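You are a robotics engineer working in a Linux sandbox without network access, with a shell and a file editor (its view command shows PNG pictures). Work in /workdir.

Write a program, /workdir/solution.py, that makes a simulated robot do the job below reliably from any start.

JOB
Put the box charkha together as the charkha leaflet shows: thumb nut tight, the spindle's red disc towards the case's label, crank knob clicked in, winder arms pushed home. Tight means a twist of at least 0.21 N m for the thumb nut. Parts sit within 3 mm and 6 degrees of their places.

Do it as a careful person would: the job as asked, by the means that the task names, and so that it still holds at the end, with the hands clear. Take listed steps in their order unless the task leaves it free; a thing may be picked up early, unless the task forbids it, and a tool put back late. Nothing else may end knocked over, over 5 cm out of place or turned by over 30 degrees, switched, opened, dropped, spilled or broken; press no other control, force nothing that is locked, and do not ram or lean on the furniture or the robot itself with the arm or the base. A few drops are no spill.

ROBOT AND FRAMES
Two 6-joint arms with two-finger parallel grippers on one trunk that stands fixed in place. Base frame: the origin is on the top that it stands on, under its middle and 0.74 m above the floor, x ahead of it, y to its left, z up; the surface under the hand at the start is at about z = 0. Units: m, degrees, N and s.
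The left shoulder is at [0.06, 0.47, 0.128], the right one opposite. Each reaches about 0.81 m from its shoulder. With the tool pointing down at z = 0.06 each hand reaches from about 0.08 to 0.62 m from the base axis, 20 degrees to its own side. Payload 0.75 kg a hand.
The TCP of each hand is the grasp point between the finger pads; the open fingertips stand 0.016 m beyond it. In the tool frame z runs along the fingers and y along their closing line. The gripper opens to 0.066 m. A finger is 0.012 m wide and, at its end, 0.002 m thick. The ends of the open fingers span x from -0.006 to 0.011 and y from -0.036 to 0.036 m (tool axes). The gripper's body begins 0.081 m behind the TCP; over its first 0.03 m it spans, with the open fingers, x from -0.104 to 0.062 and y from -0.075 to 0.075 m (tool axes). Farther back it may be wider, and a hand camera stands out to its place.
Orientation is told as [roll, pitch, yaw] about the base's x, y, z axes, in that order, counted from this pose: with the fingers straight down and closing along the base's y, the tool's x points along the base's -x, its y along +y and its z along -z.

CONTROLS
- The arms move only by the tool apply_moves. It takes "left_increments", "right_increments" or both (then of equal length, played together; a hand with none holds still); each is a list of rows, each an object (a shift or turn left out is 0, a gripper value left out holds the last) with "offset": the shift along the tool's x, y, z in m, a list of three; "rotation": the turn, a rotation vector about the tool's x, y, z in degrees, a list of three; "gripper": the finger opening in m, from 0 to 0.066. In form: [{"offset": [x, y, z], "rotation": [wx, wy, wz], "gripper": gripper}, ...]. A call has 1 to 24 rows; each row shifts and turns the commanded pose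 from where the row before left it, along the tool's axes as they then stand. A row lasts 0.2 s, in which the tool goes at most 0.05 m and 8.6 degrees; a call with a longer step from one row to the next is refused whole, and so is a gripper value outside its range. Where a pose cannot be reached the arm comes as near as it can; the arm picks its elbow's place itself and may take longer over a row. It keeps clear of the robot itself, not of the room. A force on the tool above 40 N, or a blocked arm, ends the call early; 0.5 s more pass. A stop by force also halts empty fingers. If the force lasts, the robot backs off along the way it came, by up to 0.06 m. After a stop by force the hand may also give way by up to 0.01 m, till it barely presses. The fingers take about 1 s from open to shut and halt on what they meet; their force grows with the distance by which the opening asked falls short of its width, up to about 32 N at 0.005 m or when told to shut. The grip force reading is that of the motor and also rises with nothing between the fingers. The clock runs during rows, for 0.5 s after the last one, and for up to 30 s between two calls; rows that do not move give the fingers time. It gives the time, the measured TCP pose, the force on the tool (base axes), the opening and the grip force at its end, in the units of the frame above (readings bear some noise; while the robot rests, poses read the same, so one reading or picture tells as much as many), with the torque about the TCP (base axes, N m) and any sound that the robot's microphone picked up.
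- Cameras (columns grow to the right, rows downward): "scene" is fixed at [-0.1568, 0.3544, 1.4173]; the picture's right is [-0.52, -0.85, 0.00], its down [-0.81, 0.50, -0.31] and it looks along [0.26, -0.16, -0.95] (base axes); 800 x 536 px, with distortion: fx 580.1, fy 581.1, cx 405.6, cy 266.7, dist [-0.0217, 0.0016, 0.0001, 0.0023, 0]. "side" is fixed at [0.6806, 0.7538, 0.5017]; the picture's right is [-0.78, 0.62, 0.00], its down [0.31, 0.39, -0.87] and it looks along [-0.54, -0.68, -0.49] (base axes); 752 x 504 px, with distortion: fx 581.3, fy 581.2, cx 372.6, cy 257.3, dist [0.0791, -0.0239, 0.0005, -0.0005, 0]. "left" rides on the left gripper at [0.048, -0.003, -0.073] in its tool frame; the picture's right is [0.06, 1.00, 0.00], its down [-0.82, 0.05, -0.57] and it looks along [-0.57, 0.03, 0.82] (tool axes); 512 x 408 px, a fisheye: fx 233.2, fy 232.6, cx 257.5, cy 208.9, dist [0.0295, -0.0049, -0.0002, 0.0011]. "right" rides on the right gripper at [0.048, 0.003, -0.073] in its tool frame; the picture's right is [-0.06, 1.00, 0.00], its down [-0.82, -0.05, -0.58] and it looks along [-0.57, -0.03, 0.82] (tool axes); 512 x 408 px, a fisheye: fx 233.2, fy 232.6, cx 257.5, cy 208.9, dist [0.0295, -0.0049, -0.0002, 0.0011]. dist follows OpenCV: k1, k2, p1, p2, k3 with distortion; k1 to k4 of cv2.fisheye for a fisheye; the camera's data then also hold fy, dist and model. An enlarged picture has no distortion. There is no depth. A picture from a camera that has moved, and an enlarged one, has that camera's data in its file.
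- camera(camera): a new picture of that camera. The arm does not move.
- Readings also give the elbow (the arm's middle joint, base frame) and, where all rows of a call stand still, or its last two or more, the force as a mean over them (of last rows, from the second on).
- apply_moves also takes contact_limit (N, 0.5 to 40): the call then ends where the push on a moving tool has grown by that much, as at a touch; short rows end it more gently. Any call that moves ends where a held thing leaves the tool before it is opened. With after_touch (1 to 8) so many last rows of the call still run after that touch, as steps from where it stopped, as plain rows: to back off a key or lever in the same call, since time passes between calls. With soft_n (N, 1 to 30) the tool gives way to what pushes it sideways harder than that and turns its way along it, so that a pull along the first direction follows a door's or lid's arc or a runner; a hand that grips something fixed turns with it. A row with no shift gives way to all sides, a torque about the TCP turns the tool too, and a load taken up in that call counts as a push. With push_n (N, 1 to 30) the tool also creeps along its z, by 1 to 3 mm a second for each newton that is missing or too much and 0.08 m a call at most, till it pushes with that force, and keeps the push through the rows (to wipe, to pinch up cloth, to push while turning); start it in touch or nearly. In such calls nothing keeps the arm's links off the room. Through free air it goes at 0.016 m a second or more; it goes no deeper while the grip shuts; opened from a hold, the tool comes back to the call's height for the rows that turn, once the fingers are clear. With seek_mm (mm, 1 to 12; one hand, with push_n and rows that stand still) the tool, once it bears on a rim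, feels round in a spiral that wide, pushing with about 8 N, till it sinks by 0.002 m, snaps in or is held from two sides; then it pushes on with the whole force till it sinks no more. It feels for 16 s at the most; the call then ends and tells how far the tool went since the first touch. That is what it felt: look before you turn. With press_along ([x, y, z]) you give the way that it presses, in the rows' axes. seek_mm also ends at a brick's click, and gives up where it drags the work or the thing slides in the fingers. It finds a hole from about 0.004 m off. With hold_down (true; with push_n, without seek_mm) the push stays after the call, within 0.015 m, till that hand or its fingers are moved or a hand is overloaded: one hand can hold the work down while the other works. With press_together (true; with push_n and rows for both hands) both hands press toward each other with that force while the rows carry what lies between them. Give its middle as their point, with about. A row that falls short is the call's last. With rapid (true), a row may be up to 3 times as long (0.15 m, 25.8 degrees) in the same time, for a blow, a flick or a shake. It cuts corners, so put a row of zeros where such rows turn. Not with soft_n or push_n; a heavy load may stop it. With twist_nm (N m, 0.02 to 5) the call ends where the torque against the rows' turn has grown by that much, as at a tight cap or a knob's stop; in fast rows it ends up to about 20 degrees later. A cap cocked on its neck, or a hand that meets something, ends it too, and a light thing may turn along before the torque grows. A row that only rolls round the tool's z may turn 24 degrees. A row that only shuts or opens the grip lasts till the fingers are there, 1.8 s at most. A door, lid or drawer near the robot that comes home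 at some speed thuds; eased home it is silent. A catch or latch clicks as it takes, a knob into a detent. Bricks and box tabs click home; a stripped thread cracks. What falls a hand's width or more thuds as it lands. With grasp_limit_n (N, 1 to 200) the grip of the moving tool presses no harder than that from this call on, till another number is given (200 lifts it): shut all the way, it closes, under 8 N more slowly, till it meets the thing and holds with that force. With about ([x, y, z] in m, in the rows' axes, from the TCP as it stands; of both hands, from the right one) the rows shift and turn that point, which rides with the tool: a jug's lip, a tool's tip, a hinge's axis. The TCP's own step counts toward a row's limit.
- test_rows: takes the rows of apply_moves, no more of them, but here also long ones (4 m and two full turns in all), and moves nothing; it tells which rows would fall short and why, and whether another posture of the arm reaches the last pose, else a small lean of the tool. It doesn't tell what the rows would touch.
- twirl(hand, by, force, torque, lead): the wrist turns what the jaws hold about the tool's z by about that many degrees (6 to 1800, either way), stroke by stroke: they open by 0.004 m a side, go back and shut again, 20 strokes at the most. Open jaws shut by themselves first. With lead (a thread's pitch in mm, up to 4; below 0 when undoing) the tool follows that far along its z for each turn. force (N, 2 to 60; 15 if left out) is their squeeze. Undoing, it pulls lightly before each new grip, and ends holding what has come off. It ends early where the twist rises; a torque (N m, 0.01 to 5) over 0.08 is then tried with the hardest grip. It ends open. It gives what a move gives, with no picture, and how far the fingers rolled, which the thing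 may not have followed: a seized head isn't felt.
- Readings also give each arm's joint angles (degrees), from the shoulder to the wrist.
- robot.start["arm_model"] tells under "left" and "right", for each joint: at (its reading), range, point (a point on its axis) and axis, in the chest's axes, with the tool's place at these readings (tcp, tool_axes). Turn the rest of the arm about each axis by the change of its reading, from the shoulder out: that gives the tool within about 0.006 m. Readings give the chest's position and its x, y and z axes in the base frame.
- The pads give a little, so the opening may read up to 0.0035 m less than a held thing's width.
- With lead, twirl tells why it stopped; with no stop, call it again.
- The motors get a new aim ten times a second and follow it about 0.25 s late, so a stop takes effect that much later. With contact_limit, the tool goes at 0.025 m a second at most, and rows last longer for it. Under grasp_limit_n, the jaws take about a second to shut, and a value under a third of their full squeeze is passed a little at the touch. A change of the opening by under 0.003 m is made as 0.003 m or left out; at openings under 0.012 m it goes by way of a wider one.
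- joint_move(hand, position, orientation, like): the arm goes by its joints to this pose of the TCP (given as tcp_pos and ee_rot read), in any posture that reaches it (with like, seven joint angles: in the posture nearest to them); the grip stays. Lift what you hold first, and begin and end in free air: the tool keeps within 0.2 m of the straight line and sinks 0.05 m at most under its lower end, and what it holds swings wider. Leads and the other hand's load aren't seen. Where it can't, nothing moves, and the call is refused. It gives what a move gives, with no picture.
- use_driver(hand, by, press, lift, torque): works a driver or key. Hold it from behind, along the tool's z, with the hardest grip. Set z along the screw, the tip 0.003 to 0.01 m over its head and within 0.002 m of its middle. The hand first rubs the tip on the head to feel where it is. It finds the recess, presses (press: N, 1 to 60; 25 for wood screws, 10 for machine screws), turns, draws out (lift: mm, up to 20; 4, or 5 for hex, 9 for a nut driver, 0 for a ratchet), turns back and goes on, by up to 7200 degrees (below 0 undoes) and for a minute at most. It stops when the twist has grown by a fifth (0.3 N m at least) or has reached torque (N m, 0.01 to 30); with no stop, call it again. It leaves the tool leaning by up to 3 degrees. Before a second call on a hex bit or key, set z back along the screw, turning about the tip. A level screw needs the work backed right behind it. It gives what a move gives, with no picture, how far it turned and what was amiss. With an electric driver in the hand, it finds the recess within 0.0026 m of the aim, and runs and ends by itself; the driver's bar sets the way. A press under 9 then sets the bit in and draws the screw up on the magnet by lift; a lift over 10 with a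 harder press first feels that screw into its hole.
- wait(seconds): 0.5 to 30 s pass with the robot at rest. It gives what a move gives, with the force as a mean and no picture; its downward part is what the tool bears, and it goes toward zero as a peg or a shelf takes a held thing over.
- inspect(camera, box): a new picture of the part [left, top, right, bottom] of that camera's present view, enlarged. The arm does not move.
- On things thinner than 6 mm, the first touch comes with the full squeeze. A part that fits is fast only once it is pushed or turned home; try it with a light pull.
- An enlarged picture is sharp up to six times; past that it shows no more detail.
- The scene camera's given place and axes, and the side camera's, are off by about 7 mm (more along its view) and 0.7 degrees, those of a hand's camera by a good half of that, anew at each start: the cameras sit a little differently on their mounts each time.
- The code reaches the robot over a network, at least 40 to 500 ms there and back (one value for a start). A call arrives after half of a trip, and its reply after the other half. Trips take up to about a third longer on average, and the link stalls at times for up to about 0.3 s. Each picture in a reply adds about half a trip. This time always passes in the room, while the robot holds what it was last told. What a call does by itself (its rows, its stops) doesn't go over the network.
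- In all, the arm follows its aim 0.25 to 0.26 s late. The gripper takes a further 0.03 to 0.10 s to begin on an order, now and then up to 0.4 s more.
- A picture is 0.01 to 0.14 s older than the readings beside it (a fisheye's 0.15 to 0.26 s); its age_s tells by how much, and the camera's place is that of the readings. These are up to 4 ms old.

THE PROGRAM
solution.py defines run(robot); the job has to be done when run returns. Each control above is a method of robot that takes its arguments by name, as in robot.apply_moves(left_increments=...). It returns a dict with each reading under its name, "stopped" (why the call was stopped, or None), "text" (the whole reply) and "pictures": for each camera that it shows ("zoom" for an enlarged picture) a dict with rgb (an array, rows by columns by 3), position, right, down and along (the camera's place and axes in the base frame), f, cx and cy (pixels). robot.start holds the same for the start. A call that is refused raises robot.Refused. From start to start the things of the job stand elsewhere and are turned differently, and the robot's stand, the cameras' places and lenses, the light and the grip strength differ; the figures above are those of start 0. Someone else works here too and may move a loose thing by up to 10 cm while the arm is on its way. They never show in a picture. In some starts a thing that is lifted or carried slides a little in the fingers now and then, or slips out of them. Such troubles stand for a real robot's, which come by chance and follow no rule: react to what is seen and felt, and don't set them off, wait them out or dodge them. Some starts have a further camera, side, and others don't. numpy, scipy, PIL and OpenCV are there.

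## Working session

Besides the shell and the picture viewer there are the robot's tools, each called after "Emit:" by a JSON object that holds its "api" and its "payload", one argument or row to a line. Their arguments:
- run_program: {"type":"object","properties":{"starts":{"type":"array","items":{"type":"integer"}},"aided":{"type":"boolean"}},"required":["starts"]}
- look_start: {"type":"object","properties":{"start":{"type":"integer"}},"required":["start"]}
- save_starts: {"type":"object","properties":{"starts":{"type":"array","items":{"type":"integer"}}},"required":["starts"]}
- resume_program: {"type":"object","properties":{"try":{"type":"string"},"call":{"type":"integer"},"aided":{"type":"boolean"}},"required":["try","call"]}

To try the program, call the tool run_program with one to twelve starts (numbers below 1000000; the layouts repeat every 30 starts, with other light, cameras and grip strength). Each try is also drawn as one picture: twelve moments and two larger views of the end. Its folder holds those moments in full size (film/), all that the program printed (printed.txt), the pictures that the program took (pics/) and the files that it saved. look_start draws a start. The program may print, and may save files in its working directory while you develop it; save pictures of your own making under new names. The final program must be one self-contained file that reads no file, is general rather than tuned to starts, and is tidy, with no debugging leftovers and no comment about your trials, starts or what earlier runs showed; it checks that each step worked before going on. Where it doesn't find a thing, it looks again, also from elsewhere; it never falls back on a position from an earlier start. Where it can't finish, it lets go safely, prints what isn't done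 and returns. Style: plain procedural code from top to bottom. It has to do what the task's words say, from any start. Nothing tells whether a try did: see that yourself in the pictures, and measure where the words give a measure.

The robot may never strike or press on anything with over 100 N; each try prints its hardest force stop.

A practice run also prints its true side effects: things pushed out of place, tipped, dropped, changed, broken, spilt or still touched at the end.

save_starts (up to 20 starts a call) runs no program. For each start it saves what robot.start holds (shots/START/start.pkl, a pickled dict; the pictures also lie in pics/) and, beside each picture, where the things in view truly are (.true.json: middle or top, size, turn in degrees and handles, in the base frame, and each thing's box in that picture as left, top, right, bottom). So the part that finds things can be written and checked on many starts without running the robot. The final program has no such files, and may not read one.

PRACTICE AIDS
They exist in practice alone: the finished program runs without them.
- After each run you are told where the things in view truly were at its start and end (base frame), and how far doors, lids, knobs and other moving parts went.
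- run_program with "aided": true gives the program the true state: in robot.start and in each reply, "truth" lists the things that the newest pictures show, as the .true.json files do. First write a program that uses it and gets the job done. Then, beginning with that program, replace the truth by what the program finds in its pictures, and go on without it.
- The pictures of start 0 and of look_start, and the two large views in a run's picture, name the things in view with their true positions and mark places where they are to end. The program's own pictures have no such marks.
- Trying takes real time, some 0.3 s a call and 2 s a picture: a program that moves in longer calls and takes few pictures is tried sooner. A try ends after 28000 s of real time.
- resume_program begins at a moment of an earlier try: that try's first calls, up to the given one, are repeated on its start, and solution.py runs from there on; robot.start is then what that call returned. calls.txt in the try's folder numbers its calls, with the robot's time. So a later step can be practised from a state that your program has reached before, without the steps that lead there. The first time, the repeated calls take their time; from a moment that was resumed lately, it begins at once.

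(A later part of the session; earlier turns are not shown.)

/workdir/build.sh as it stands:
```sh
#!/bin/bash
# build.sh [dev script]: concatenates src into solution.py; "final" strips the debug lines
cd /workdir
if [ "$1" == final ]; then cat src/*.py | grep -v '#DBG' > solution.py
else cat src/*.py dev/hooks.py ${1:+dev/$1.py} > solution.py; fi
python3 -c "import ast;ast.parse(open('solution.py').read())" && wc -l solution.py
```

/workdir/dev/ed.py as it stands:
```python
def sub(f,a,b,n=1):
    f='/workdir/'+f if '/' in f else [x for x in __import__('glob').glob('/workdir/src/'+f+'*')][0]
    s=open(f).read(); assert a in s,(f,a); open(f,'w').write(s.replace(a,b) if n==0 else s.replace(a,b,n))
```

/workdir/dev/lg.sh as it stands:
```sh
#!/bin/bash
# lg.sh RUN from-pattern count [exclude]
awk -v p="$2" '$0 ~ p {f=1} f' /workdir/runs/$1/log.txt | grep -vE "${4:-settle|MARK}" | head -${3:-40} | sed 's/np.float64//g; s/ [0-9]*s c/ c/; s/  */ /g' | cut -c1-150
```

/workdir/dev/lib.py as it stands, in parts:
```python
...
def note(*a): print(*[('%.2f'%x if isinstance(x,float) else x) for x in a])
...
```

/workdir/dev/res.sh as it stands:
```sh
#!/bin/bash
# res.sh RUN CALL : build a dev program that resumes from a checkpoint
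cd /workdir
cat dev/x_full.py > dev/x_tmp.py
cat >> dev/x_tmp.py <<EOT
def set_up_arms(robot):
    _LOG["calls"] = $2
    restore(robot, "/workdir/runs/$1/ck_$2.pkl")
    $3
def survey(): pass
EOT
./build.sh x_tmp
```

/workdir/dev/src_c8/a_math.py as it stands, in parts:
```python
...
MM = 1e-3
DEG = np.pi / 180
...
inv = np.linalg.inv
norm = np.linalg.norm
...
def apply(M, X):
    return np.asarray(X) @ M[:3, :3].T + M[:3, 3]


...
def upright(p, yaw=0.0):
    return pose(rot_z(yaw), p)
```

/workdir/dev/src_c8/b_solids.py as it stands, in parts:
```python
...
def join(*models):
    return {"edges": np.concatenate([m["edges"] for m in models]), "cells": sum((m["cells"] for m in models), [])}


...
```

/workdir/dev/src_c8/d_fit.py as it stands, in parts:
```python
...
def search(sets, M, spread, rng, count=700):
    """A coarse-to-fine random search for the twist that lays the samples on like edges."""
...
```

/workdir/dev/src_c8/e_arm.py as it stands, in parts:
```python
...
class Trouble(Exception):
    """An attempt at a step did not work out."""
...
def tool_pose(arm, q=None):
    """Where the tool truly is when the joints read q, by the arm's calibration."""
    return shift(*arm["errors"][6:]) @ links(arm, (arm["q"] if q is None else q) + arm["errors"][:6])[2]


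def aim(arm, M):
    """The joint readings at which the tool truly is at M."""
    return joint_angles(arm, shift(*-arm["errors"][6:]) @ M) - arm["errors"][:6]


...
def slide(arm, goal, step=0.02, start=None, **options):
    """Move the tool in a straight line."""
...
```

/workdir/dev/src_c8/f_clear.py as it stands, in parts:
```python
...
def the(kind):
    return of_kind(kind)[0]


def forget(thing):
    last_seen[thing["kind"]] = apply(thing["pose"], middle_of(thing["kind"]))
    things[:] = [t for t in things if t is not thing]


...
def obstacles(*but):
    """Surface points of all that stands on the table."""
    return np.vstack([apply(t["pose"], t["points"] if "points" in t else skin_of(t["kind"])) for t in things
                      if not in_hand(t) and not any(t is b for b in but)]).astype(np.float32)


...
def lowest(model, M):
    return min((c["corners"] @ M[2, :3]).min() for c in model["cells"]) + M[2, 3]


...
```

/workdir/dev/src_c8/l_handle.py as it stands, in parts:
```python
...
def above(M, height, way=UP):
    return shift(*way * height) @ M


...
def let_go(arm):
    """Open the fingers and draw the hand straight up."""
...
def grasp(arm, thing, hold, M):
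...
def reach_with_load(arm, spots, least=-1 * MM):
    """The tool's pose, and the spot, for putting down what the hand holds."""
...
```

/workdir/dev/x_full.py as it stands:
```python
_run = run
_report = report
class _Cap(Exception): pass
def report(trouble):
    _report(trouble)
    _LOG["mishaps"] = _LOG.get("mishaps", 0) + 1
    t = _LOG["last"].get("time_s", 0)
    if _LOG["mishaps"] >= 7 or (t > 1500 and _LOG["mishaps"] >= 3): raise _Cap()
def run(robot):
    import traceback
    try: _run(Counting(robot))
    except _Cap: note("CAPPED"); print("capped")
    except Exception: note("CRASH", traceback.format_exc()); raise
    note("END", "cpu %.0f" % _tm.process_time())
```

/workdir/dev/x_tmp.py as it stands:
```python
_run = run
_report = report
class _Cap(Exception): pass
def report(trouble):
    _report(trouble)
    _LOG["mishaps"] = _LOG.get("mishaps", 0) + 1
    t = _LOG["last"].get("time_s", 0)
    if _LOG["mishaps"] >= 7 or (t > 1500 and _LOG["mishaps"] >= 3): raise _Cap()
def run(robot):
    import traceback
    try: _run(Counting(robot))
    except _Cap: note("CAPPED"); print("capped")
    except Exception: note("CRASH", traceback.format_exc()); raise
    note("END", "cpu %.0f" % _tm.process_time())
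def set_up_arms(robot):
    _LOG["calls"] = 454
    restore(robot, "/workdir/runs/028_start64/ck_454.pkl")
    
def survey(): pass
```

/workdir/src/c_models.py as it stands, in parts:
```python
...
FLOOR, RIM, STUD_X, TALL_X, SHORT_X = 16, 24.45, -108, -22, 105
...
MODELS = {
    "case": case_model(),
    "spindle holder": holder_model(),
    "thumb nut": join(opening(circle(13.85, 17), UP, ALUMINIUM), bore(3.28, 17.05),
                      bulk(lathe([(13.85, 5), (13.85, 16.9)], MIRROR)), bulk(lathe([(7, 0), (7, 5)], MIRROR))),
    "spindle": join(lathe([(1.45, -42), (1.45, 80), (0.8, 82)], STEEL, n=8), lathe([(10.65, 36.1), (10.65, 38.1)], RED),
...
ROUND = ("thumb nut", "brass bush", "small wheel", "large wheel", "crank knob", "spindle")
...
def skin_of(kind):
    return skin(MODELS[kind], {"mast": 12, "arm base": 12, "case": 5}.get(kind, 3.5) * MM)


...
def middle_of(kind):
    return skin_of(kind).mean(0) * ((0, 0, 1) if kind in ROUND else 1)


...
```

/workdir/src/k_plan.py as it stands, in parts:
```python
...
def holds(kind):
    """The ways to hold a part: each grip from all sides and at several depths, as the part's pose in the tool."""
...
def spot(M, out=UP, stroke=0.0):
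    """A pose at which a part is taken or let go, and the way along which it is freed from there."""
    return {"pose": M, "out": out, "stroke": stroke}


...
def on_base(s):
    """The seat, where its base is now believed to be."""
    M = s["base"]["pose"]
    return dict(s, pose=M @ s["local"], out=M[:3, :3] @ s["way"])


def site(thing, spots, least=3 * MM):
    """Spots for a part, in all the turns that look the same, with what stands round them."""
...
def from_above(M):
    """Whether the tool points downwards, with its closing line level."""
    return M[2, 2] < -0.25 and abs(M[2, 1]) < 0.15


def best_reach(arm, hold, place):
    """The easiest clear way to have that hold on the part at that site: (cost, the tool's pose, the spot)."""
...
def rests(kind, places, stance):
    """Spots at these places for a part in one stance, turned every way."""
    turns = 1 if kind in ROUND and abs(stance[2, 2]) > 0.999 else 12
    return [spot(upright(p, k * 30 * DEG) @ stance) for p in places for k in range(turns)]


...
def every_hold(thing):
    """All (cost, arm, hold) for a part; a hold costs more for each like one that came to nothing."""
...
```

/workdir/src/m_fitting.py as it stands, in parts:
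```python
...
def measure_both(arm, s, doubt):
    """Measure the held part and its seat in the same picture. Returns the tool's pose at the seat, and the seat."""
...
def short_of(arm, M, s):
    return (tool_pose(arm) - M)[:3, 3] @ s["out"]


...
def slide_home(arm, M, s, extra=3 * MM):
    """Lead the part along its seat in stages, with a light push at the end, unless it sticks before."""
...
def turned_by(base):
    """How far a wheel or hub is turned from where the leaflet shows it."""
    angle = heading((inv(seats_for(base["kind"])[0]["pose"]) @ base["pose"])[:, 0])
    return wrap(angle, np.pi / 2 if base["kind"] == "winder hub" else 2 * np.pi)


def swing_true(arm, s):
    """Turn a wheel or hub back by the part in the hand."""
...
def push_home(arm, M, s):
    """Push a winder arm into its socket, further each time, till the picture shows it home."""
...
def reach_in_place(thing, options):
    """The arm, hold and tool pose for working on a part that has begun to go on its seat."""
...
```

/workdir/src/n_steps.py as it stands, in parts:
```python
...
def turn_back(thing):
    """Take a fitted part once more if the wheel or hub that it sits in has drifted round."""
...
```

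```bash
cd /workdir; python3 - <<'E'
import glob,re
for f in sorted(glob.glob('runs/03[1]_*/log.txt')+glob.glob('runs/028_*/log.txt')):
    L=open(f).read().split('\n'); out=[];cur=None
    for l in L:
        if 'fetched winder arm' in l: cur=[]
        if cur is not None:
            m=re.search(r'home (\S+) \[(.*?)\] \[(.*?)\]',l)
            if m:
                v=[float(x) for x in m.group(2).split()]
                cur.append('h%s(z%.1f)'%(m.group(1),v[2]))
            m=re.search(r' left (\S+)$',l)
            if m and 'plan' not in l: cur.append('l'+m.group(1))
            m=re.search(r'SEATED winder arm \S+ \[\s*(\S+)',l)
            if m: cur.append('S'+m.group(1)); out.append(' '.join(cur)); cur=None
    fin=[re.search(r'SEATED winder arm \S+ \[\s*(\S+)',l).group(1) for l in L if 'SEATED winder arm' in l][-4:]
    print(f[5:16],' | '.join(out),' FIN',' '.join(fin))
E
```

```text
028_start64   FIN 
028_start65 h-2.41(z1.1) l-3.26 S1.02 | h-2.26(z2.1) l-0.03 S0.07 | h-1.88(z1.1) l0.17 S-2.27 | h-1.39(z0.1) l-0.21 S-2.13  FIN -0.37 -1.18 -1.17 -0.7
028_start66 h-1.34(z1.9) l-0.37 S-1.93 | h-0.72(z-0.1) l-0.20 S0.31 | h-0.94(z-0.2) l-0.58 S0.54 | h-1.33(z1.0) l-0.18 S-2.57  FIN -1.03 -0.6 -0.67 -0.84
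028_start67 h-1.33(z0.0) l0.53 S0.17 | h-2.15(z0.5) l0.24 S0.13 | h-2.10(z1.6) l-2.52 S1.13 | h-1.21(z0.4) l-0.01 S-2.41  FIN -1.94 -0.92 -1.39 -1.17
028_start68 h-1.11(z-0.0) l0.74 S0.76 | h-1.74(z-0.0) l-0.78 S0.02 | h-1.89(z2.0) l-0.22 S-2.48 | h-1.28(z0.1) l-0.45 S0.21  FIN -1.06 -0.94 -1.28 -0.85
028_start69 h1.15(z0.1) l1.92 h-0.48(z-0.6) l-0.25 S0.71 | h-1.31(z0.4) l0.82 S0.29 | h-1.63(z0.1) l-0.68 S-0.05 | h-1.79(z1.5) l-0.37 S-2.6  FIN -0.63 -0.71 -1.13 -1.6
028_start70 h-1.40(z0.3) l0.67 S1.14 | h-1.44(z0.7) l-0.32 S-2.28 | h-1.37(z1.6) l-0.46 S-2.18 | h-0.38(z0.1) l-0.28 S0.35  FIN -1.69 -0.77 -0.75 -0.81
028_start82 h-1.36(z0.7) l0.59 S0.73 | h1.43(z2.2) l3.09 h1.64(z1.1) l1.60 h-0.33(z1.1) l0.31 S0.17 | h-1.64(z0.7) l-0.17 S-2.9 | h3.68(z0.2) l3.63 h-1.11(z-0.4) l-0.44 S-2.71  FIN -1.41 -0.51 -1.17 -0.94
028_start83 h0.15(z-0.2) l1.08 S-0.13 | h-1.64(z0.1) l0.41 S-1.86 | h-2.09(z0.9) l-0.18 S-2.68  FIN -0.13 -1.86 -2.68
028_start89   FIN 
028_start90 h-1.78(z0.2) l0.48 S0.45 | h-1.11(z1.3) l1.25 h-0.22(z1.2) l0.46 S-1.91 | h-2.71(z1.5) l-2.30 S1.4 | h-1.57(z0.0) l-0.24 S-2.44  FIN -2.02 -0.4 -0.77 -1.13
028_start93   FIN 
031_start71   FIN 
031_start72   FIN 
031_start73 h-0.96(z-0.1) l0.29 S-0.09 | h-1.44(z0.9) l0.16 S-1.67 | h-1.62(z1.1) l-1.22 S0.6 | h-2.04(z2.1) l-0.21 S-2.85  FIN -0.65 -0.51 -1.02 -1.36
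031_start74 h-0.85(z-0.1) l0.25 S0.8 | h-1.34(z0.4) l-0.29 S0.29 | h0.95(z1.7) l0.76 S2.2 | h-2.37(z1.9) l-0.11 S-2.32  FIN -0.71 -1.08 1.34 -0.99
031_start75 h-1.49(z-0.3) l0.17 S-0.26 | h4.90(z2.6) l5.33 h2.75(z1.1) l4.16 h1.59(z1.6) l1.40 S-2.13 | h-1.88(z0.3) l-0.20 S0.74 | h-1.70(z-0.0) l-0.04 S0.49  FIN -1.78 -0.74 -1.61 -1.14
031_start76 h-1.92(z0.7) l-1.72 S0.3 | h-0.22(z1.5) l-0.66 S1.28 | h-2.14(z1.1) l0.19 S-2.18 | h0.16(z0.4) l0.61 S2.72 | h-2.16(z0.1) l-0.31 S0.18  FIN -0.24 0.77 -1.06 -0.99
031_start77 h-1.57(z-0.0) l0.11 S0.53 | h-1.27(z0.6) l-0.02 S0.14 | h-1.79(z1.5) l-0.04 S-2.14 | h-2.01(z0.6) l-2.55 S0.1  FIN -1.96 -0.83 -0.92 -1.09
031_start78 h-1.65(z0.7) l-0.26 S-2.04 | h4.73(z-0.6) l6.43 h-0.51(z0.1) l0.14 S0.13 | h-1.25(z-0.1) l-0.47 S0.22 | h-1.76(z0.8) l0.34 S-1.02  FIN -1.25 -1.6 -0.96 -0.99
031_start79 h-1.84(z1.7) l-0.43 S-2.07 | h-0.90(z-0.1) l0.20 S0.43 | h-1.91(z0.4) l-2.28 S0.21 | h-0.93(z0.8) l-0.31 S-0.87  FIN -1.1 -1.41 -0.77 -0.97
031_start80 h-1.21(z0.3) l-0.21 S0.85 | h-1.55(z1.3) l-0.43 S-0.13 | h1.03(z1.9) l1.41 h-0.06(z1.5) l-0.50 S2.56 | h-2.48(z1.2) l0.09 S-2.4  FIN -0.74 0.73 -1.12 -0.25
031_start81 h-2.00(z1.9) l-0.01 S-2.17 | h2.35(z-0.2) l3.32 h-0.12(z0.1) l0.75 S0.45 | h-2.89(z0.8) l-1.30 S0.15 | h-1.51(z1.3) l-0.11 S-2.31  FIN -1.02 -0.96 -0.92 -1.04
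031_start84 h6.18(z2.1) l7.20 h2.76(z1.5) l2.96 h-0.38(z1.6) l0.34 S-2.45 | h-1.67(z0.4) l-0.54 S-2.6 | h-2.03(z2.4) l0.61 S-2.39 | h-1.16(z0.1) l-0.43 S0.17  FIN -0.57 -1.74 -0.94 -1.06
```

```bash
cd /workdir; cp -r src dev/src_c9; python3 - <<'E'
import sys; sys.path.insert(0,'dev')
from ed import sub
# 1 slanted grasps
sub('k_','''def site(thing, spots, least=3 * MM):''','''def site(thing, spots, least=3 * MM, slope=0.15):''')
sub('k_','''"least": least, "known": {}}''','''"least": least, "slope": slope, "known": {}}''')
sub('k_','''def from_above(M):
    """Whether the tool points downwards, with its closing line level."""
    return M[2, 2] < -0.25 and abs(M[2, 1]) < 0.15''','''def from_above(M, place):
    """Whether the tool points downwards, with its closing line as level as the site asks."""
    return M[2, 2] < -0.25 and abs(M[2, 1]) < place["slope"]''')
sub('k_','if from_above(M) and in_range','if from_above(M, place) and in_range')
sub('k_','''    steep = [o for o in every_hold(thing) if any(from_above(s["pose"] @ inv(o[2]["grip"])) for s in here["options"])]''',
'''    steep = [o for o in every_hold(thing)
             if any(from_above(s["pose"] @ inv(o[2]["grip"]), here) for s in here["options"])]''')
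sub('k_','''    for least in (3 * MM, 0, -4 * MM):
        here = site(thing, [spot(thing["pose"], s["out"], s["stroke"])], least)''','''    for least, slope in ((3, 0.15), (0, 0.15), (0, 0.4), (-4, 0.4)):
        here = site(thing, [spot(thing["pose"], s["out"], s["stroke"])], least * MM, slope)''')
# 2 tighter places
sub('k_','''def free_places(thing):
    """Places on the cloth or in the case where a part can be set down, each with the room round it."""
    case, kind = the("case")["pose"], thing["kind"]
    radius = norm((skin_of(kind) - middle_of(kind))[:, :2 + (kind in ("spindle", "crank knob"))], axis=1).max()
    points = obstacles(thing)
    inside = (np.abs(apply(inv(case), points)[:, :2]) < (0.182, 0.072)).all(1) & (points[:, 2] < (FLOOR + 1) * MM)
''','''def clutter(thing):
    """The ground plan of all that stands round a part, without the case's floor, for asking distances."""
    points = obstacles(thing)
    inside = (np.abs(apply(inv(the("case")["pose"]), points)[:, :2]) < (0.182, 0.072)).all(1)
    return cKDTree(points[~inside | (points[:, 2] > (FLOOR + 1) * MM), :2])


def free_places(thing):
    """Places on the cloth or in the case where a part may be set down, each with the room round it."""
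    case, kind = the("case")["pose"], thing["kind"]
    radius = norm((skin_of(kind) - middle_of(kind))[:, :2 + (kind in ("spindle", "crank knob"))], axis=1).max()
''')
sub('k_','''    room = cKDTree(points[~inside][:, :2]).query(np.array(places)[:, :2])[0] - radius
    return [(p, r) for p, r in zip(places, room) if r > 12 * MM]''','''    room = clutter(thing).query(np.array(places)[:, :2])[0]
    return [(p, r - radius) for p, r in zip(places, room) if r > min(radius, 30 * MM) + 12 * MM]''')
sub('k_','''        return (max(abs(norm(p - arm["shoulder"]) - 0.4) for arm in (first, second)) + 2 * max(0, 0.04 - room)
                + max(0, 0.22 - p[0]) + 0.1 * norm(p - thing["pose"][:3, 3]) + 2 * p[2])''','''        return (max(abs(norm(p - arm["shoulder"]) - 0.4) for arm in (first, second)) + 2 * max(0, 0.04 - room)
                + (room < 12 * MM) + max(0, 0.22 - p[0]) + 0.1 * norm(p - thing["pose"][:3, 3]) + 2 * p[2])''')
sub('k_','''def rests(kind, places, stance):
    """Spots at these places for a part in one stance, turned every way."""
    turns = 1 if kind in ROUND and abs(stance[2, 2]) > 0.999 else 12
    return [spot(upright(p, k * 30 * DEG) @ stance) for p in places for k in range(turns)]''','''def rests(thing, places, stance):
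    """Spots at these places for a part in one stance, turned every way that leaves room round it."""
    kind, others = thing["kind"], clutter(thing)
    turns = 1 if kind in ROUND and abs(stance[2, 2]) > 0.999 else 12
    poses = [upright(p, k * 30 * DEG) @ stance for p in places for k in range(turns)]
    return [spot(M) for M in poses if others.query(apply(M, skin_of(kind)[::7])[:, :2])[0].min() > 8 * MM]''')
sub('k_','rests(thing["kind"], [p], stance)','rests(thing, [p], stance)')
sub('k_','rests(kind, places, stance))','rests(thing, places, stance))')
sub('l_','rests(kind, places, stance)','rests(thing, places, stance)')
sub('l_','''def reach_with_load(arm, spots, least=-1 * MM):
    """The tool's pose, and the spot, for putting down what the hand holds."""
    thing = arm["held"]
    _, M, s = best_reach(arm, thing, site(thing, spots, least))
    if M is None:
        raise Trouble("the %s sits badly in the fingers" % thing["kind"])
    return M, s''','''def reach_with_load(arm, spots):
    """The tool's pose, and the spot, for putting down what the hand holds."""
    thing = arm["held"]
    for least in (-1 * MM, -4 * MM):
        _, M, s = best_reach(arm, thing, site(thing, spots, least))
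        if M is not None:
            return M, s
    raise Trouble("the %s sits badly in the fingers" % thing["kind"])''')
sub('l_','reach_with_load(arm, [stopover], -3 * MM)','reach_with_load(arm, [stopover])')
sub('l_','''    """Set the held part down in a free place: in its usual stance if that can be done, else as it hangs."""''','''    """Set the held part down in a free place, best in its usual stance; with no such place, gently where it is."""''')
sub('l_','''    raise Trouble("there is no place to put the %s down" % kind)''','''    slide(arm, above(tool_pose(arm), -lowest(MODELS[kind], now)), 4 * MM, contact_limit=6)
    let_go(arm)
    forget(thing)''')
# 3 winder arm home
sub('m_','''    """Push a winder arm into its socket, further each time, till the picture shows it home."""
    for extra in (5, 8, 12):
        slide_home(arm, M, s, extra * MM)
        M, s = measure_both(arm, s, 0.7)
        note("  left", short_of(arm, M, s) / MM)  #DBG
        if short_of(arm, M, s) < 1.2 * MM:
            break''','''    """Push a winder arm into its socket, harder and truer in line each time, till joints and picture show it home."""
    for extra in (5, 8, 11):
        slide_home(arm, M, s, extra * MM)
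        short = short_of(arm, M, s)
        arm["trim"] = arm["trim"] + 0.7 * (aim(arm, above(M, short, s["out"])) - arm["q"])
        M, s = measure_both(arm, s, 0.7)
        note("  left", short_of(arm, M, s) / MM)  #DBG
        if short < -0.8 * MM and short_of(arm, M, s) < 1.2 * MM:
            break''')
sub('n_','''def turn_back(thing):
    """Take a fitted part once more if the wheel or hub that it sits in has drifted round."""
    if abs(turned_by(thing["seat"]["base"])) > 3.5 * DEG:
        arm, hold, M = reach_in_place(thing, holds(thing["kind"]))
        grasp(arm, thing, hold, M)
        try:
            swing_true(arm, thing["seat"])
        finally:''','''def touch_up(thing):
    """Take a fitted part once more if it stands proud, or the wheel or hub that it sits in has drifted round."""
    kind, s = thing["kind"], on_base(thing["seat"])
    proud = kind == "winder arm" and (thing["pose"] - s["pose"])[:3, 3] @ s["out"] > 0.3 * MM
    if proud or abs(turned_by(s["base"])) > 3.5 * DEG:
        arm, hold, M = reach_in_place(thing, [h for h in holds(kind) if not proud or h["fits"] and not h["blind"]])
        grasp(arm, thing, hold, M)
        try:
            if proud:
                push_home(arm, *measure_both(arm, s, 1))
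            else:
                swing_true(arm, s)
        finally:''')
sub('n_','turn_back(thing)\n            except','touch_up(thing)\n            except')
E
grep -n "rests(\|from_above(\|free_places(\|turn_back" src/*.py dev/*.py | grep -v src_c | cut -c1-140; ls runs/031_start74 | tr '\n' ' ' | cut -c1-700
```

```text
src/k_plan.py:113:def from_above(M, place):
src/k_plan.py:126:            if from_above(M, place) and in_range(aim(arm, M), spare):
src/k_plan.py:165:def free_places(thing):
src/k_plan.py:184:    for p, _ in sorted(free_places(thing), key=awkward):
src/k_plan.py:190:def rests(thing, places, stance):
src/k_plan.py:241:        for rest_spot in rests(thing, [p], stance):
src/k_plan.py:257:             if any(from_above(s["pose"] @ inv(o[2]["grip"]), here) for s in here["options"])]
src/k_plan.py:260:            there = site(thing, rests(thing, places, stance))
src/l_handle.py:180:        _, M, where = best_reach(arm, thing, site(thing, rests(thing, places, stance), least))
dev/e7a.py:74:        _, M, where = best_reach(arm, thing, site(thing, rests(kind, places, stance), -1 * MM))
dev/e7a.py:77:        _, M, where = best_reach(arm, thing, site(thing, rests(kind, places, stance), least))
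calls.txt ck_121.pkl ck_172.pkl ck_185.pkl ck_194.pkl ck_214.pkl ck_225.pkl ck_245.pkl ck_256.pkl ck_276.pkl ck_287.pkl ck_307.pkl ck_320.pkl ck_339.pkl ck_372.pkl ck_398.pkl ck_410.pkl ck_429.pkl ck_439.pkl ck_465.pkl ck_474.pkl ck_501.pkl ck_510.pkl ck_536.pkl ck_61.pkl ck_639.pkl ck_665.pkl ck_72.pkl ck_93.pkl film film.png fits.pks log.txt pics printed.txt replies.txt solution.py views.pks 
```

```bash
cd /workdir; dev/res.sh 031_start74 536; python3 dev/undefined.py; ls runs/031_start71 runs/031_start72 | grep ck_ | tr '\n' ' '
```

```text
2577 solution.py
unused set()
ck_156.pkl ck_239.pkl ck_322.pkl ck_405.pkl ck_488.pkl ck_571.pkl ck_61.pkl ck_72.pkl ck_73.pkl ck_110.pkl ck_143.pkl ck_194.pkl ck_208.pkl ck_217.pkl ck_218.pkl ck_219.pkl ck_220.pkl ck_221.pkl ck_222.pkl ck_223.pkl ck_61.pkl ck_90.pkl 
```

Emit:
{"api": "resume_program", "payload": {
  "try": "031_start74",
  "call": 536
}}

```text
start 74: the program ran to its end; ended at 1104 s after 291 calls; force stops 0; side effects: none; picture: runs/032_start74/film.png
truly, at the start (base frame, m): brass bush middle [0.158, 0.079, 0.006], turned 163.0 degrees; brass bush middle [0.243, -0.192, 0.006], turned -85.0 degrees; large wheel middle [0.108, -0.241, 0.016], turned -138.0 degrees; small wheel middle [0.451, -0.205, 0.02], turned -8.0 degrees; spindle holder middle [0.469, 0.229, 0.023], turned 97.0 degrees; spindle middle [0.429, 0.033, 0.021], turned 168.0 degrees; winder hub middle [0.497, 0.374, 0.021], turned -169.0 degrees; winder arm middle [0.234, 0.354, 0.02], turned -140.0 degrees; winder arm middle [0.345, 0.478, 0.02], turned -178.0 degrees; winder arm middle [0.303, 0.347, 0.02], turned 101.0 degrees; winder arm middle [0.381, 0.357, 0.02], turned -151.0 degrees; crank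 knob middle [0.191, -0.078, 0.009], turned 8.0 degrees; thumb nut middle [0.167, 0.003, 0.009], turned 130.0 degrees; charkha case middle [0.3, 0.08, 0.043], turned -90.0 degrees; spindle rest middle [0.425, 0.013, 0.013], turned -102.0 degrees; knob block middle [0.49, -0.045, 0.01], turned -90.0 degrees
truly, at the end (base frame, m): brass bush middle [0.3, 0.102, 0.023], turned 119.0 degrees; brass bush middle [0.301, -0.025, 0.023], turned -96.0 degrees; large wheel middle [0.3, -0.024, 0.045], turned -139.0 degrees; small wheel middle [0.3, 0.102, 0.049], turned 39.0 degrees; spindle holder middle [0.3, 0.21, 0.04], turned -90.0 degrees; spindle middle [0.281, 0.235, 0.052], turned -90.0 degrees; winder hub middle [0.3, 0.102, 0.09], turned 91.0 degrees; winder arm middle [0.301, 0.05, 0.111], turned -90.0 degrees; winder arm middle [0.352, 0.102, 0.111], turned -2.0 degrees; winder arm middle [0.248, 0.101, 0.111], turned -179.0 degrees; winder arm middle [0.3, 0.154, 0.111], turned 91.0 degrees; crank knob middle [0.264, -0.056, 0.052], turned 6.0 degrees; thumb nut middle [0.3, 0.188, 0.037], turned 176.0 degrees; dobby lag middle [0.335, -0.428, 0.009], turned 0.0 degrees; dobby lag middle [0.335, -0.484, 0.009], turned 0.0 degrees; dobby lag middle [0.335, -0.372, 0.009], turned 0.0 degrees
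Not done: crank knob clicked in
```

```bash
cd /workdir; dev/lg.sh 032_start74 "" 200 "settle|  case|  part|  grip|change|plan|look"; dev/res.sh 031_start72 217
```

```text
[p0 c537] MARK surveyed cpu 1
[p1 c636] at grasp [ 0.46 0.07 -0.11]
[p2 c640] MARK fetched winder arm cpu 7
[p8 c656] slip on 7.48 [ 0.96 -9.77 0.87] [ 2.4 -4.8 0. ]
[p8 c657] home -2.12 [-0.97 2.09 1.84] [ 3.2 -8.8 -0.1]
[p11 c661] left 0.09
[p11 c661] swing 2.13
[p11 c662] swing 0.41
[p14 c668] SEATED winder arm 0.80 [-2.5 0. -0.22] [ 0. 0.24 -0.01]
[p14 c668] MARK fitted winder arm cpu 9
[p18 c674] SEATED spindle 0.78 [-0.88 -0.13 -0.26] [ 0.1 0.33 -0.03]
[p22 c682] SEATED crank knob 0.83 [ 0. 0.37 -1.29] [ 0.22 -0. 1.25]
[p26 c690] SEATED winder arm 0.75 [-0.89 -0. -0.18] [-0.15 0.2 0.26]
[p30 c696] SEATED winder arm 0.84 [-1.16 -0. -0.07] [-0.49 0.17 -0.15]
[p34 c702] SEATED winder arm 0.82 [1.38 0. 0.09] [ 0.5 0.12 -1. ]
[p35 c707] at grasp [ 0.14 -0.39 0.35]
[p38 c713] home -0.45 [-0.48 1.23 -0.04] [ 6.2 -4.4 0.8]
[p41 c717] left 0.50
[p41 c718] home -0.53 [-0.63 1.62 -1.16] [ 6.9 -5.1 -1.6]
[p44 c722] left -0.15
[p44 c723] home -1.05 [-1.21 1.16 -0.23] [ 7.3 -4.4 -2.5]
[p47 c727] left -0.65
[p47 c727] swing 8.67
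[p47 c728] swing -0.52
[p50 c734] SEATED winder arm 0.80 [-2.62 0. -0.49] [ 0.54 0.27 -0.84]
[p54 c740] SEATED winder arm 0.72 [-1.14 0. -0.08] [-0.12 0.11 0.02]
[p55 c748] pushed 16 [-4.1 -3.5 16.1] [263.76 -47.15 85.65] []
[p55 c749] pushed 22 [-4.3 -4.5 22.9] [262.35 -45.16 85.61] []
[p55 c750] pushed 28 [-6. -4.9 30.5] [260.44 -42.67 85.39] []
[p58 c756] SEATED crank knob 0.67 [-0. -0.35 -0.35] [-0.61 -0.04 7.37]
[p59 c762] pushed 16 [-3.9 -1.5 17.4] [260.88 -43.79 85.48] []
[p59 c763] pushed 22 [-4.3 -2.9 23.4] [259.28 -41.61 85.65] []
[p59 c764] pushed 28 [-4.5 -3.8 28.8] [257.36 -38.13 85.64] []
[p62 c770] SEATED crank knob 0.61 [-0. -0.11 0.77] [-0.75 -0.09 9.9 ]
[p66 c778] SEATED spindle 0.76 [-0.33 -0.16 -0.18] [-0.02 0.09 -0. ]
[p70 c786] SEATED crank knob 0.78 [-0. 0.5 -0.79] [0.01 0.1 0.19]
[p71 c791] at grasp [-0.01 0.19 -0. ]
[p71 c792] swing -13.33
[p71 c793] swing -2.66
[p71 c794] swing -0.68
[p74 c800] SEATED crank knob 0.66 [-0. -0.09 -0.06] [0.24 0.11 0.51]
[p78 c808] SEATED winder arm 0.76 [-0.99 -0. -0.15] [0.28 0.22 0.07]
[p82 c814] SEATED winder arm 0.85 [-0.87 -0. 0.09] [-0.25 0.25 -0.23]
[p86 c820] SEATED winder arm 0.82 [-0.92 0. -0.06] [ 0.25 0.01 -0.64]
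[p90 c826] SEATED winder arm 0.71 [-1.17 0. -0.11] [ 0.09 0.15 -0.16]
[p90 c827] END cpu 18
2577 solution.py
```

Emit:
{"api": "resume_program", "payload": {
  "try": "031_start72",
  "call": 217
}}

```text
start 72: the program ran to its end; ended at 1016 s after 569 calls; force stops 0; side effects: none; picture: runs/033_start72/film.png
truly, at the start (base frame, m): brass bush middle [0.171, 0.121, 0.006], turned 133.0 degrees; brass bush middle [0.152, 0.017, 0.006], turned -79.0 degrees; large wheel middle [0.125, -0.235, 0.016], turned 66.0 degrees; small wheel middle [0.391, -0.29, 0.02], turned 175.0 degrees; spindle holder middle [0.427, 0.242, 0.023], turned -91.0 degrees; spindle middle [0.478, 0.088, 0.021], turned 166.0 degrees; winder hub middle [0.515, 0.459, 0.021], turned -71.0 degrees; winder arm middle [0.371, 0.338, 0.02], turned -43.0 degrees; winder arm middle [0.533, 0.346, 0.02], turned 42.0 degrees; winder arm middle [0.243, 0.399, 0.02], turned 108.0 degrees; winder arm middle [0.156, 0.26, 0.02], turned -80.0 degrees; crank knob middle [0.33, -0.179, 0.009], turned -155.0 degrees; thumb nut middle [0.398, -0.199, 0.009], turned 18.0 degrees; charkha case middle [0.3, 0.08, 0.043], turned -90.0 degrees; knob block middle [0.49, -0.045, 0.01], turned -90.0 degrees; spindle rest middle [0.474, 0.068, 0.013], turned -104.0 degrees
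truly, at the end (base frame, m): brass bush middle [0.302, 0.103, 0.023], turned 97.0 degrees; brass bush middle [0.301, -0.025, 0.023], turned 81.0 degrees; large wheel middle [0.301, -0.024, 0.045], turned -142.0 degrees; small wheel middle [0.302, 0.102, 0.049], turned -141.0 degrees; spindle holder middle [0.302, 0.21, 0.04], turned -91.0 degrees; spindle middle [0.283, 0.237, 0.052], turned -90.0 degrees; winder hub middle [0.302, 0.102, 0.09], turned -180.0 degrees; winder arm middle [0.302, 0.05, 0.111], turned -90.0 degrees; winder arm middle [0.354, 0.102, 0.111], turned -1.0 degrees; winder arm middle [0.301, 0.154, 0.111], turned 91.0 degrees; winder arm middle [0.25, 0.102, 0.111], turned -180.0 degrees; crank knob middle [0.263, -0.054, 0.052], turned -50.0 degrees; thumb nut middle [0.302, 0.188, 0.037], turned 115.0 degrees; dobby lag middle [0.335, -0.428, 0.009], turned 0.0 degrees; dobby lag middle [0.335, -0.484, 0.009], turned 0.0 degrees; dobby lag middle [0.335, -0.372, 0.009], turned 0.0 degrees
The charkha is put together.
```

```bash
cd /workdir; dev/lg.sh 033_start72 "" 30 "settle|  case|  part|change"; dev/res.sh 031_start71 73
```

```text
[p0 c218] MARK surveyed cpu 1
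[p1 c222] grip spindle 0.72 [-3.32 0.18 3.62] [-0.01 -5.68 0.31] w 11.20
[p1 c224] set down [ 0.32 -0.43 -3.26]
[p2 c228] look spindle [1.12 0.52 0.9 0.41 1.5 0.66] [-1.67 1.68 -5.37] [ 0.93 3.77 -0.6 ]
[p2 c228] plan spindle 0.54 left goal width 13.50 depth 0.15 least 3.00 tilt 18.48
[p3 c231] look spindle [1.47 0.63 1.02 0.48 1.47 0.64] [-0.26 0.64 0.33] [0.51 0.45 0.25]
[p3 c233] at grasp [-0.15 0.05 0.54]
[p4 c237] grip spindle 0.68 [-0.85 0.3 1.55] [-0.07 -4.13 -0.04] w 12.30
[p4 c237] MARK fetched spindle cpu 4
[p6 c241] grip spindle 0.78 [ 0.53 -0.1 -1.54] [0.04 4.68 0.12] w 12.30
[p9 c248] grip spindle 0.78 [ 0.2 0.04 -0.23] [ 0.01 0.26 -0. ] w 12.30
[p10 c250] slip on 7.30 [0.15 0.58 9.7 ] [ 0.5 -0.6 0.1]
[p10 c251] home 0.94 [ 0.39 -0.49 0.94] [-0.4 1. 14.1]
[p13 c257] SEATED spindle 0.80 [ 0.13 0.2 -0.37] [ 0.03 0.13 -0.09]
[p13 c257] MARK fitted spindle cpu 6
[p13 c257] plan brass bush 0.75 left goal width 18 depth 0.27 least 3.00 tilt 15.00
[p14 c260] look brass bush [1.72 0.86] [-1.23 0.41 0.73] [-0.01 0.04 -0.61]
[p14 c262] at grasp [-0.18 -0.02 -0.42]
[p15 c266] grip brass bush 0.96 [ 0.06 0.44 -0.16] [-0.03 0.24 -0.1 ] w 16.50
[p15 c266] MARK fetched brass bush cpu 14
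[p17 c271] grip brass bush 0.91 [-0. 0.01 -0.03] [ 0.04 -0.06 -0.73] w 15.80
[p20 c281] grip brass bush 0.91 [-0.02 0. 0.05] [ 0.04 -0.04 -0.02] w 15.80
[p20 c282] slip on 5.42 [ 0.18 0.47 44.78] [ 0.6 -1. 1.3]
[p20 c285] home 0.30 [ 0.05 -0.77 0.3 ] [-1.1 -0.3 5.2]
[p22 c290] SEATED brass bush 0.80 [ 0.13 0.16 -2.11] [-0.04 0.16 -0.02]
[p22 c290] MARK fitted brass bush cpu 15
[p22 c290] plan brass bush 0.49 left goal width 18 depth 0.27 least 3.00 tilt 0.00
[p23 c294] look brass bush [1.78 0.89] [-0.97 0.9 0.19] [-0.05 -0.02 0.71]
[p23 c297] at grasp [ 1.01 0.05 -0.2 ]
[p24 c301] grip brass bush 0.92 [0.31 0.34 0.09] [ 0.51 -1.84 0.13] w 15.80
2577 solution.py
```

Emit:
{"api": "resume_program", "payload": {
  "try": "031_start71",
  "call": 73
}}

```text
start 71: the program ran to its end; ended at 801 s after 350 calls; force stops 0; side effects: none; picture: runs/034_start71/film.png
truly, at the start (base frame, m): brass bush middle [0.166, -0.069, 0.006], turned -95.0 degrees; brass bush middle [0.454, -0.176, 0.006], turned 150.0 degrees; large wheel middle [0.109, -0.218, 0.016], turned -174.0 degrees; small wheel middle [0.581, -0.251, 0.02], turned 83.0 degrees; spindle holder middle [0.476, 0.178, 0.023], turned -95.0 degrees; spindle middle [0.431, 0.023, 0.021], turned 177.0 degrees; winder hub middle [0.464, 0.37, 0.021], turned -172.0 degrees; winder arm middle [0.408, 0.27, 0.02], turned 10.0 degrees; winder arm middle [0.252, 0.305, 0.02], turned 151.0 degrees; winder arm middle [0.104, 0.203, 0.02], turned 115.0 degrees; winder arm middle [0.264, 0.382, 0.02], turned 11.0 degrees; crank knob middle [0.454, -0.113, 0.009], turned 89.0 degrees; thumb nut middle [0.424, -0.287, 0.009], turned 135.0 degrees; charkha case middle [0.3, 0.03, 0.043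], turned -90.0 degrees; knob block middle [0.49, -0.095, 0.01], turned -90.0 degrees; spindle rest middle [0.43, 0.003, 0.013], turned -93.0 degrees
truly, at the end (base frame, m): brass bush middle [0.423, -0.24, 0.008], turned 144.0 degrees; brass bush middle [0.302, -0.075, 0.023], turned 177.0 degrees; large wheel middle [0.109, -0.218, 0.016], turned -174.0 degrees; small wheel middle [0.581, -0.251, 0.02], turned 83.0 degrees; spindle holder middle [0.308, 0.16, 0.04], turned -91.0 degrees; spindle middle [0.288, 0.187, 0.052], turned -91.0 degrees; winder hub middle [0.464, 0.37, 0.021], turned -172.0 degrees; winder arm middle [0.408, 0.27, 0.02], turned 10.0 degrees; winder arm middle [0.252, 0.305, 0.02], turned 151.0 degrees; winder arm middle [0.104, 0.203, 0.02], turned 115.0 degrees; winder arm middle [0.264, 0.382, 0.02], turned 11.0 degrees; crank knob middle [0.454, -0.113, 0.009], turned 89.0 degrees; thumb nut middle [0.308, 0.138, 0.037], turned 158.0 degrees; knob block middle [0.49, -0.095, 0.01], turned -90.0 degrees; dobby lag middle [0.335, -0.422, 0.009], turned 0.0 degrees; dobby lag middle [0.335, -0.478, 0.009], turned 0.0 degrees
Mishap: the brass bush is not where it was
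Mishap: the brass bush sits badly in the fingers
Mishap: the brass bush is turned
Mishap: the brass bush is turned
Mishap: the brass bush is turned
Mishap: the brass bush is turned
Mishap: the brass bush is turned
capped
```

```bash
cd /workdir; dev/lg.sh 034_start71 "" 200 "settle|  case|  part|change|stroke" | head -24; echo ...;  dev/lg.sh 034_start71 "fitted brass" 60 "settle|  case|  part|change|stroke"
```

```text
[p0 c74] MARK surveyed cpu 0
[p2 c80] found spindle holder 0.69 [0.38 0.14 0.02] 41.83
[p2 c80] plan spindle holder 2.48 left [0.36 0.33 0. ] width 23 depth 0.30 least 3.00 tilt 19.71
[p3 c83] look spindle holder [1.59 0.7 0.28 0.24 1.74 0.85] [ 0.85 0. -2.84] [-0.39 0.21 0.09]
[p3 c85] at grasp [-0.41 -0.36 0.13]
[p4 c89] grip spindle holder 0.89 [ 0.36 0.42 -0.03] [ 0.12 -0.4 0.74] w 21.60
[p5 c92] grip spindle holder 0.85 [-0. -0.23 0.06] [1.08 1.35 3.32] w 21.20
[p5 c94] set down [ 0.75 -0.78 -1.03]
[p6 c98] look spindle holder [1.69 0.88 0.55 0.46 1.67 0.89] [ 0.01 0.08 -0.68] [ 0.06 -0.18 -0.46]
[p6 c98] plan spindle holder 0.44 left goal width 58 depth 0.27 least 3.00 tilt 0.19
[p7 c101] look spindle holder [1.59 0.85 0.35 0.33 1.57 0.86] [ 0.4 -0.77 -0.21] [-0.22 -0.01 0.11]
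[p7 c103] at grasp [ 0.67 -0.02 0.6 ]
[p8 c107] grip spindle holder 0.85 [-0.15 0.51 -0.16] [-0.11 0.11 -0.09] w 57.50
[p8 c107] MARK fetched spindle holder cpu 23
[p10 c111] grip spindle holder 0.80 [-0.08 -0.11 -0.13] [-0.16 -0.18 0.12] w 57.50
[p13 c119] grip spindle holder 0.69 [0.06 0.02 0.09] [-0.12 0.04 0.04] w 57.50
[p13 c120] slip on 7.28 [-0.5 0.21 19.02] [-0.1 -1.1 0.8]
[p13 c121] home 0.14 [0.15 0.02 0.14] [-0.3 1.9 9.8]
[p15 c126] SEATED spindle holder 0.73 [-0. -0.25 -0.27] [-0.07 0.04 0.32]
[p15 c126] MARK fitted spindle holder cpu 25
[p15 c126] plan thumb nut 1.47 right [ 0.28 -0.01 0.02] width 27.70 depth 0.00 least 3.00 tilt 0.00
[p16 c131] look thumb nut [1.36 0.67] [-0.35 0.7 -0.29] [-0.01 0.03 -0.35]
[p16 c133] at grasp [ 0.73 -0.24 0.15]
[p17 c137] grip thumb nut 0.57 [-0.08 0.04 0.21] [0.08 0.11 0.15] w 26.50
...
[p51 c302] MARK fitted brass bush cpu 47
[p51 c302] plan brass bush 0.73 right goal width 18 depth 0.39 least 3.00 tilt 7.50
[p52 c305] look brass bush [0.07 0.04] [0.82 2.5 0.02] [-0. 0. 0.]
[p52 c305] TROUBLE the brass bush is not where it was
[p52 c305] MARK trouble cpu 51
[p54 c309] found brass bush 0.76 [ 0.19 -0.12 0.01] 137.37
[p54 c309] plan brass bush 2.14 right [ 0.42 -0.3 0.01] width 18 depth 0.27 least 3.00 tilt 5.13
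[p55 c312] look brass bush [1.09 0.55 0.57 0.29 1.02 0.53] [ 0.06 -1.33 -1.91] [-1.61 0.83 -1.26]
[p55 c315] at grasp [ 0.31 -0.52 -0.16]
[p56 c319] grip brass bush 0.89 [-2.02 -0.01 3.91] [ 0.28 39.71 0.33] w 17.00
[p56 c319] TROUBLE the brass bush sits badly in the fingers
[p56 c319] MARK trouble cpu 61
[p57 c323] grip brass bush 0.88 [-0.24 -0.01 0.58] [-0.14 0.21 0.07] w 17.00
[p57 c325] set down [ 0.47 -0.26 -1.95]
[p58 c329] look brass bush [1.77 0.89] [-0.07 -0.11 -1.64] [ 0.48 0.72 -0.67]
[p58 c329] plan brass bush 3.49 right [ 0.42 -0.25 0.01] width 18 depth 0.39 least 3.00 tilt 36.78
[p59 c332] look brass bush [1.78 0.96] [-0.1 0.01 1.32] [ 0.51 0.11 -0.06]
[p59 c335] at grasp [0.39 0.35 0.12]
[p60 c339] grip brass bush 0.92 [-0.43 -0.14 1.07] [ 0.01 2.88 -0.33] w 17.00
[p61 c343] grip brass bush 0.75 [ 0.01 -0.07 0.15] [ 0.1 -2.81 0.3 ] w 17.00
[p61 c345] set down [ 0.7 0.31 -0.29]
[p62 c349] look brass bush [1.67 0.83 1.59 0.78 1.62 0.81] [-3.17 0.36 -1.17] [ 0.12 0.06 -1.91]
[p62 c349] plan brass bush 3.93 right [ 0.35 -0.24 0.01] width 18 depth 0.00 least 3.00 tilt 0.11
[p63 c352] look brass bush [1.8 0.9 1.79 0.9 1.79 0.91] [ 0.11 0.22 -1.24] [-0.01 -0.02 0.66]
[p63 c354] at grasp [-0.66 0.06 -1.38]
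[p64 c358] grip brass bush 0.91 [-0.1 -0.89 -0.41] [-0.04 0.18 -0.18] w 15.90
[p65 c361] grip brass bush 0.95 [-0. 0.02 -0.01] [-0.01 0.02 0.28] w 15.90
[p65 c364] set down [-0.28 0.76 -2.49]
[p66 c368] look brass bush [1.79 0.9 1.74 0.88 1.77 0.9 ] [-0.25 0.19 -1.66] [ 0.33 -0.47 0.65]
[p66 c368] plan brass bush 4.45 right [ 0.34 -0.3 0. ] width 18 depth 0.27 least 3.00 tilt 52.06
[p67 c372] look brass bush [1.63 0.8 1.66 0.84 1.53 0.78] [ 9.96 -0.53 -0.02] [ -0.9 0.07 179.73]
[p67 c372] TROUBLE the brass bush is turned
[p67 c372] MARK trouble cpu 87
[p67 c372] plan brass bush 4.08 right [ 0.34 -0.3 0.01] width 18 depth 0.00 least 3.00 tilt 0.14
[p68 c375] look brass bush [1.91 0.95 1.88 0.96 1.82 0.93] [ 1. -0.43 -0.37] [ 0.25 -0.04 -0.38]
[p68 c378] at grasp [ 0.49 0.25 -0.93]
[p69 c382] grip brass bush 0.92 [0.78 1.82 0.15] [0.02 0.63 0.5 ] w 15.90
[p70 c385] grip brass bush 0.91 [ 0.02 0.02 -0.03] [-0.04 -0.04 -0.07] w 15.90
[p70 c387] set down [ 0.48 -0.61 -2.64]
[p71 c391] look brass bush [1.81 0.9 1.81 0.92 1.78 0.9 ] [-0.46 0.11 -2.44] [ 0.53 -0.51 0.35]
[p71 c391] plan brass bush 4.56 right [ 0.42 -0.24 0. ] width 18 depth 0.39 least 3.00 tilt 36.82
[p72 c394] look brass bush [1.36 0.74 1.63 0.85 1.33 0.67] [10.37 4.5 -2.97] [ 0.8 0.36 179.45]
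[p72 c394] TROUBLE the brass bush is turned
[p72 c394] MARK trouble cpu 104
[p72 c394] plan brass bush 4.84 right [ 0.42 -0.24 0.01] width 18 depth 0.15 least 3.00 tilt 1.24
[p73 c397] look brass bush [1.84 0.91 1.75 0.9 1.77 0.91] [1.09 0.68 1.97] [ 0.52 -1.23 0.32]
[p73 c400] at grasp [-0.22 -0.54 0.2 ]
[p74 c404] grip brass bush 0.92 [-0.16 -0.26 -0.77] [-0.03 -0.39 -0.55] w 15.90
[p75 c407] grip brass bush 0.94 [ 0.09 0.02 -0.12] [-0.03 0.07 0.04] w 15.90
[p75 c410] set down [ 0.21 0.87 -1.94]
[p76 c414] look brass bush [1.84 0.91 1.82 0.94 1.86 0.96] [-0.21 -0.35 -1.95] [ 0.25 -0.6 0.1 ]
[p76 c414] plan brass bush 5.22 right [ 0.34 -0.3 0. ] width 18 depth 0.27 least 3.00 tilt 53.05
[p77 c417] look brass bush [1.5 0.76 1.6 0.8 1.51 0.77] [ -7.32 -10.23 0.06] [ -0.4 -0.9 179.58]
[p77 c417] TROUBLE the brass bush is turned
[p77 c417] MARK trouble cpu 122
[p77 c417] plan brass bush 4.75 right [ 0.34 -0.3 0.01] width 18 depth 0.00 least 3.00 tilt 0.06
[p78 c420] look brass bush [1.75 0.88 1.79 0.92 1.73 0.88] [ 7.18 10.43 -0.12] [ 0.6 0.58 -179.36]
[p78 c420] TROUBLE the brass bush is turned
[p78 c420] MARK trouble cpu 131
[p78 c420] plan brass bush 5.91 right [ 0.34 -0.3 0. ] width 18 depth 0.27 least 3.00 tilt 52.96
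```

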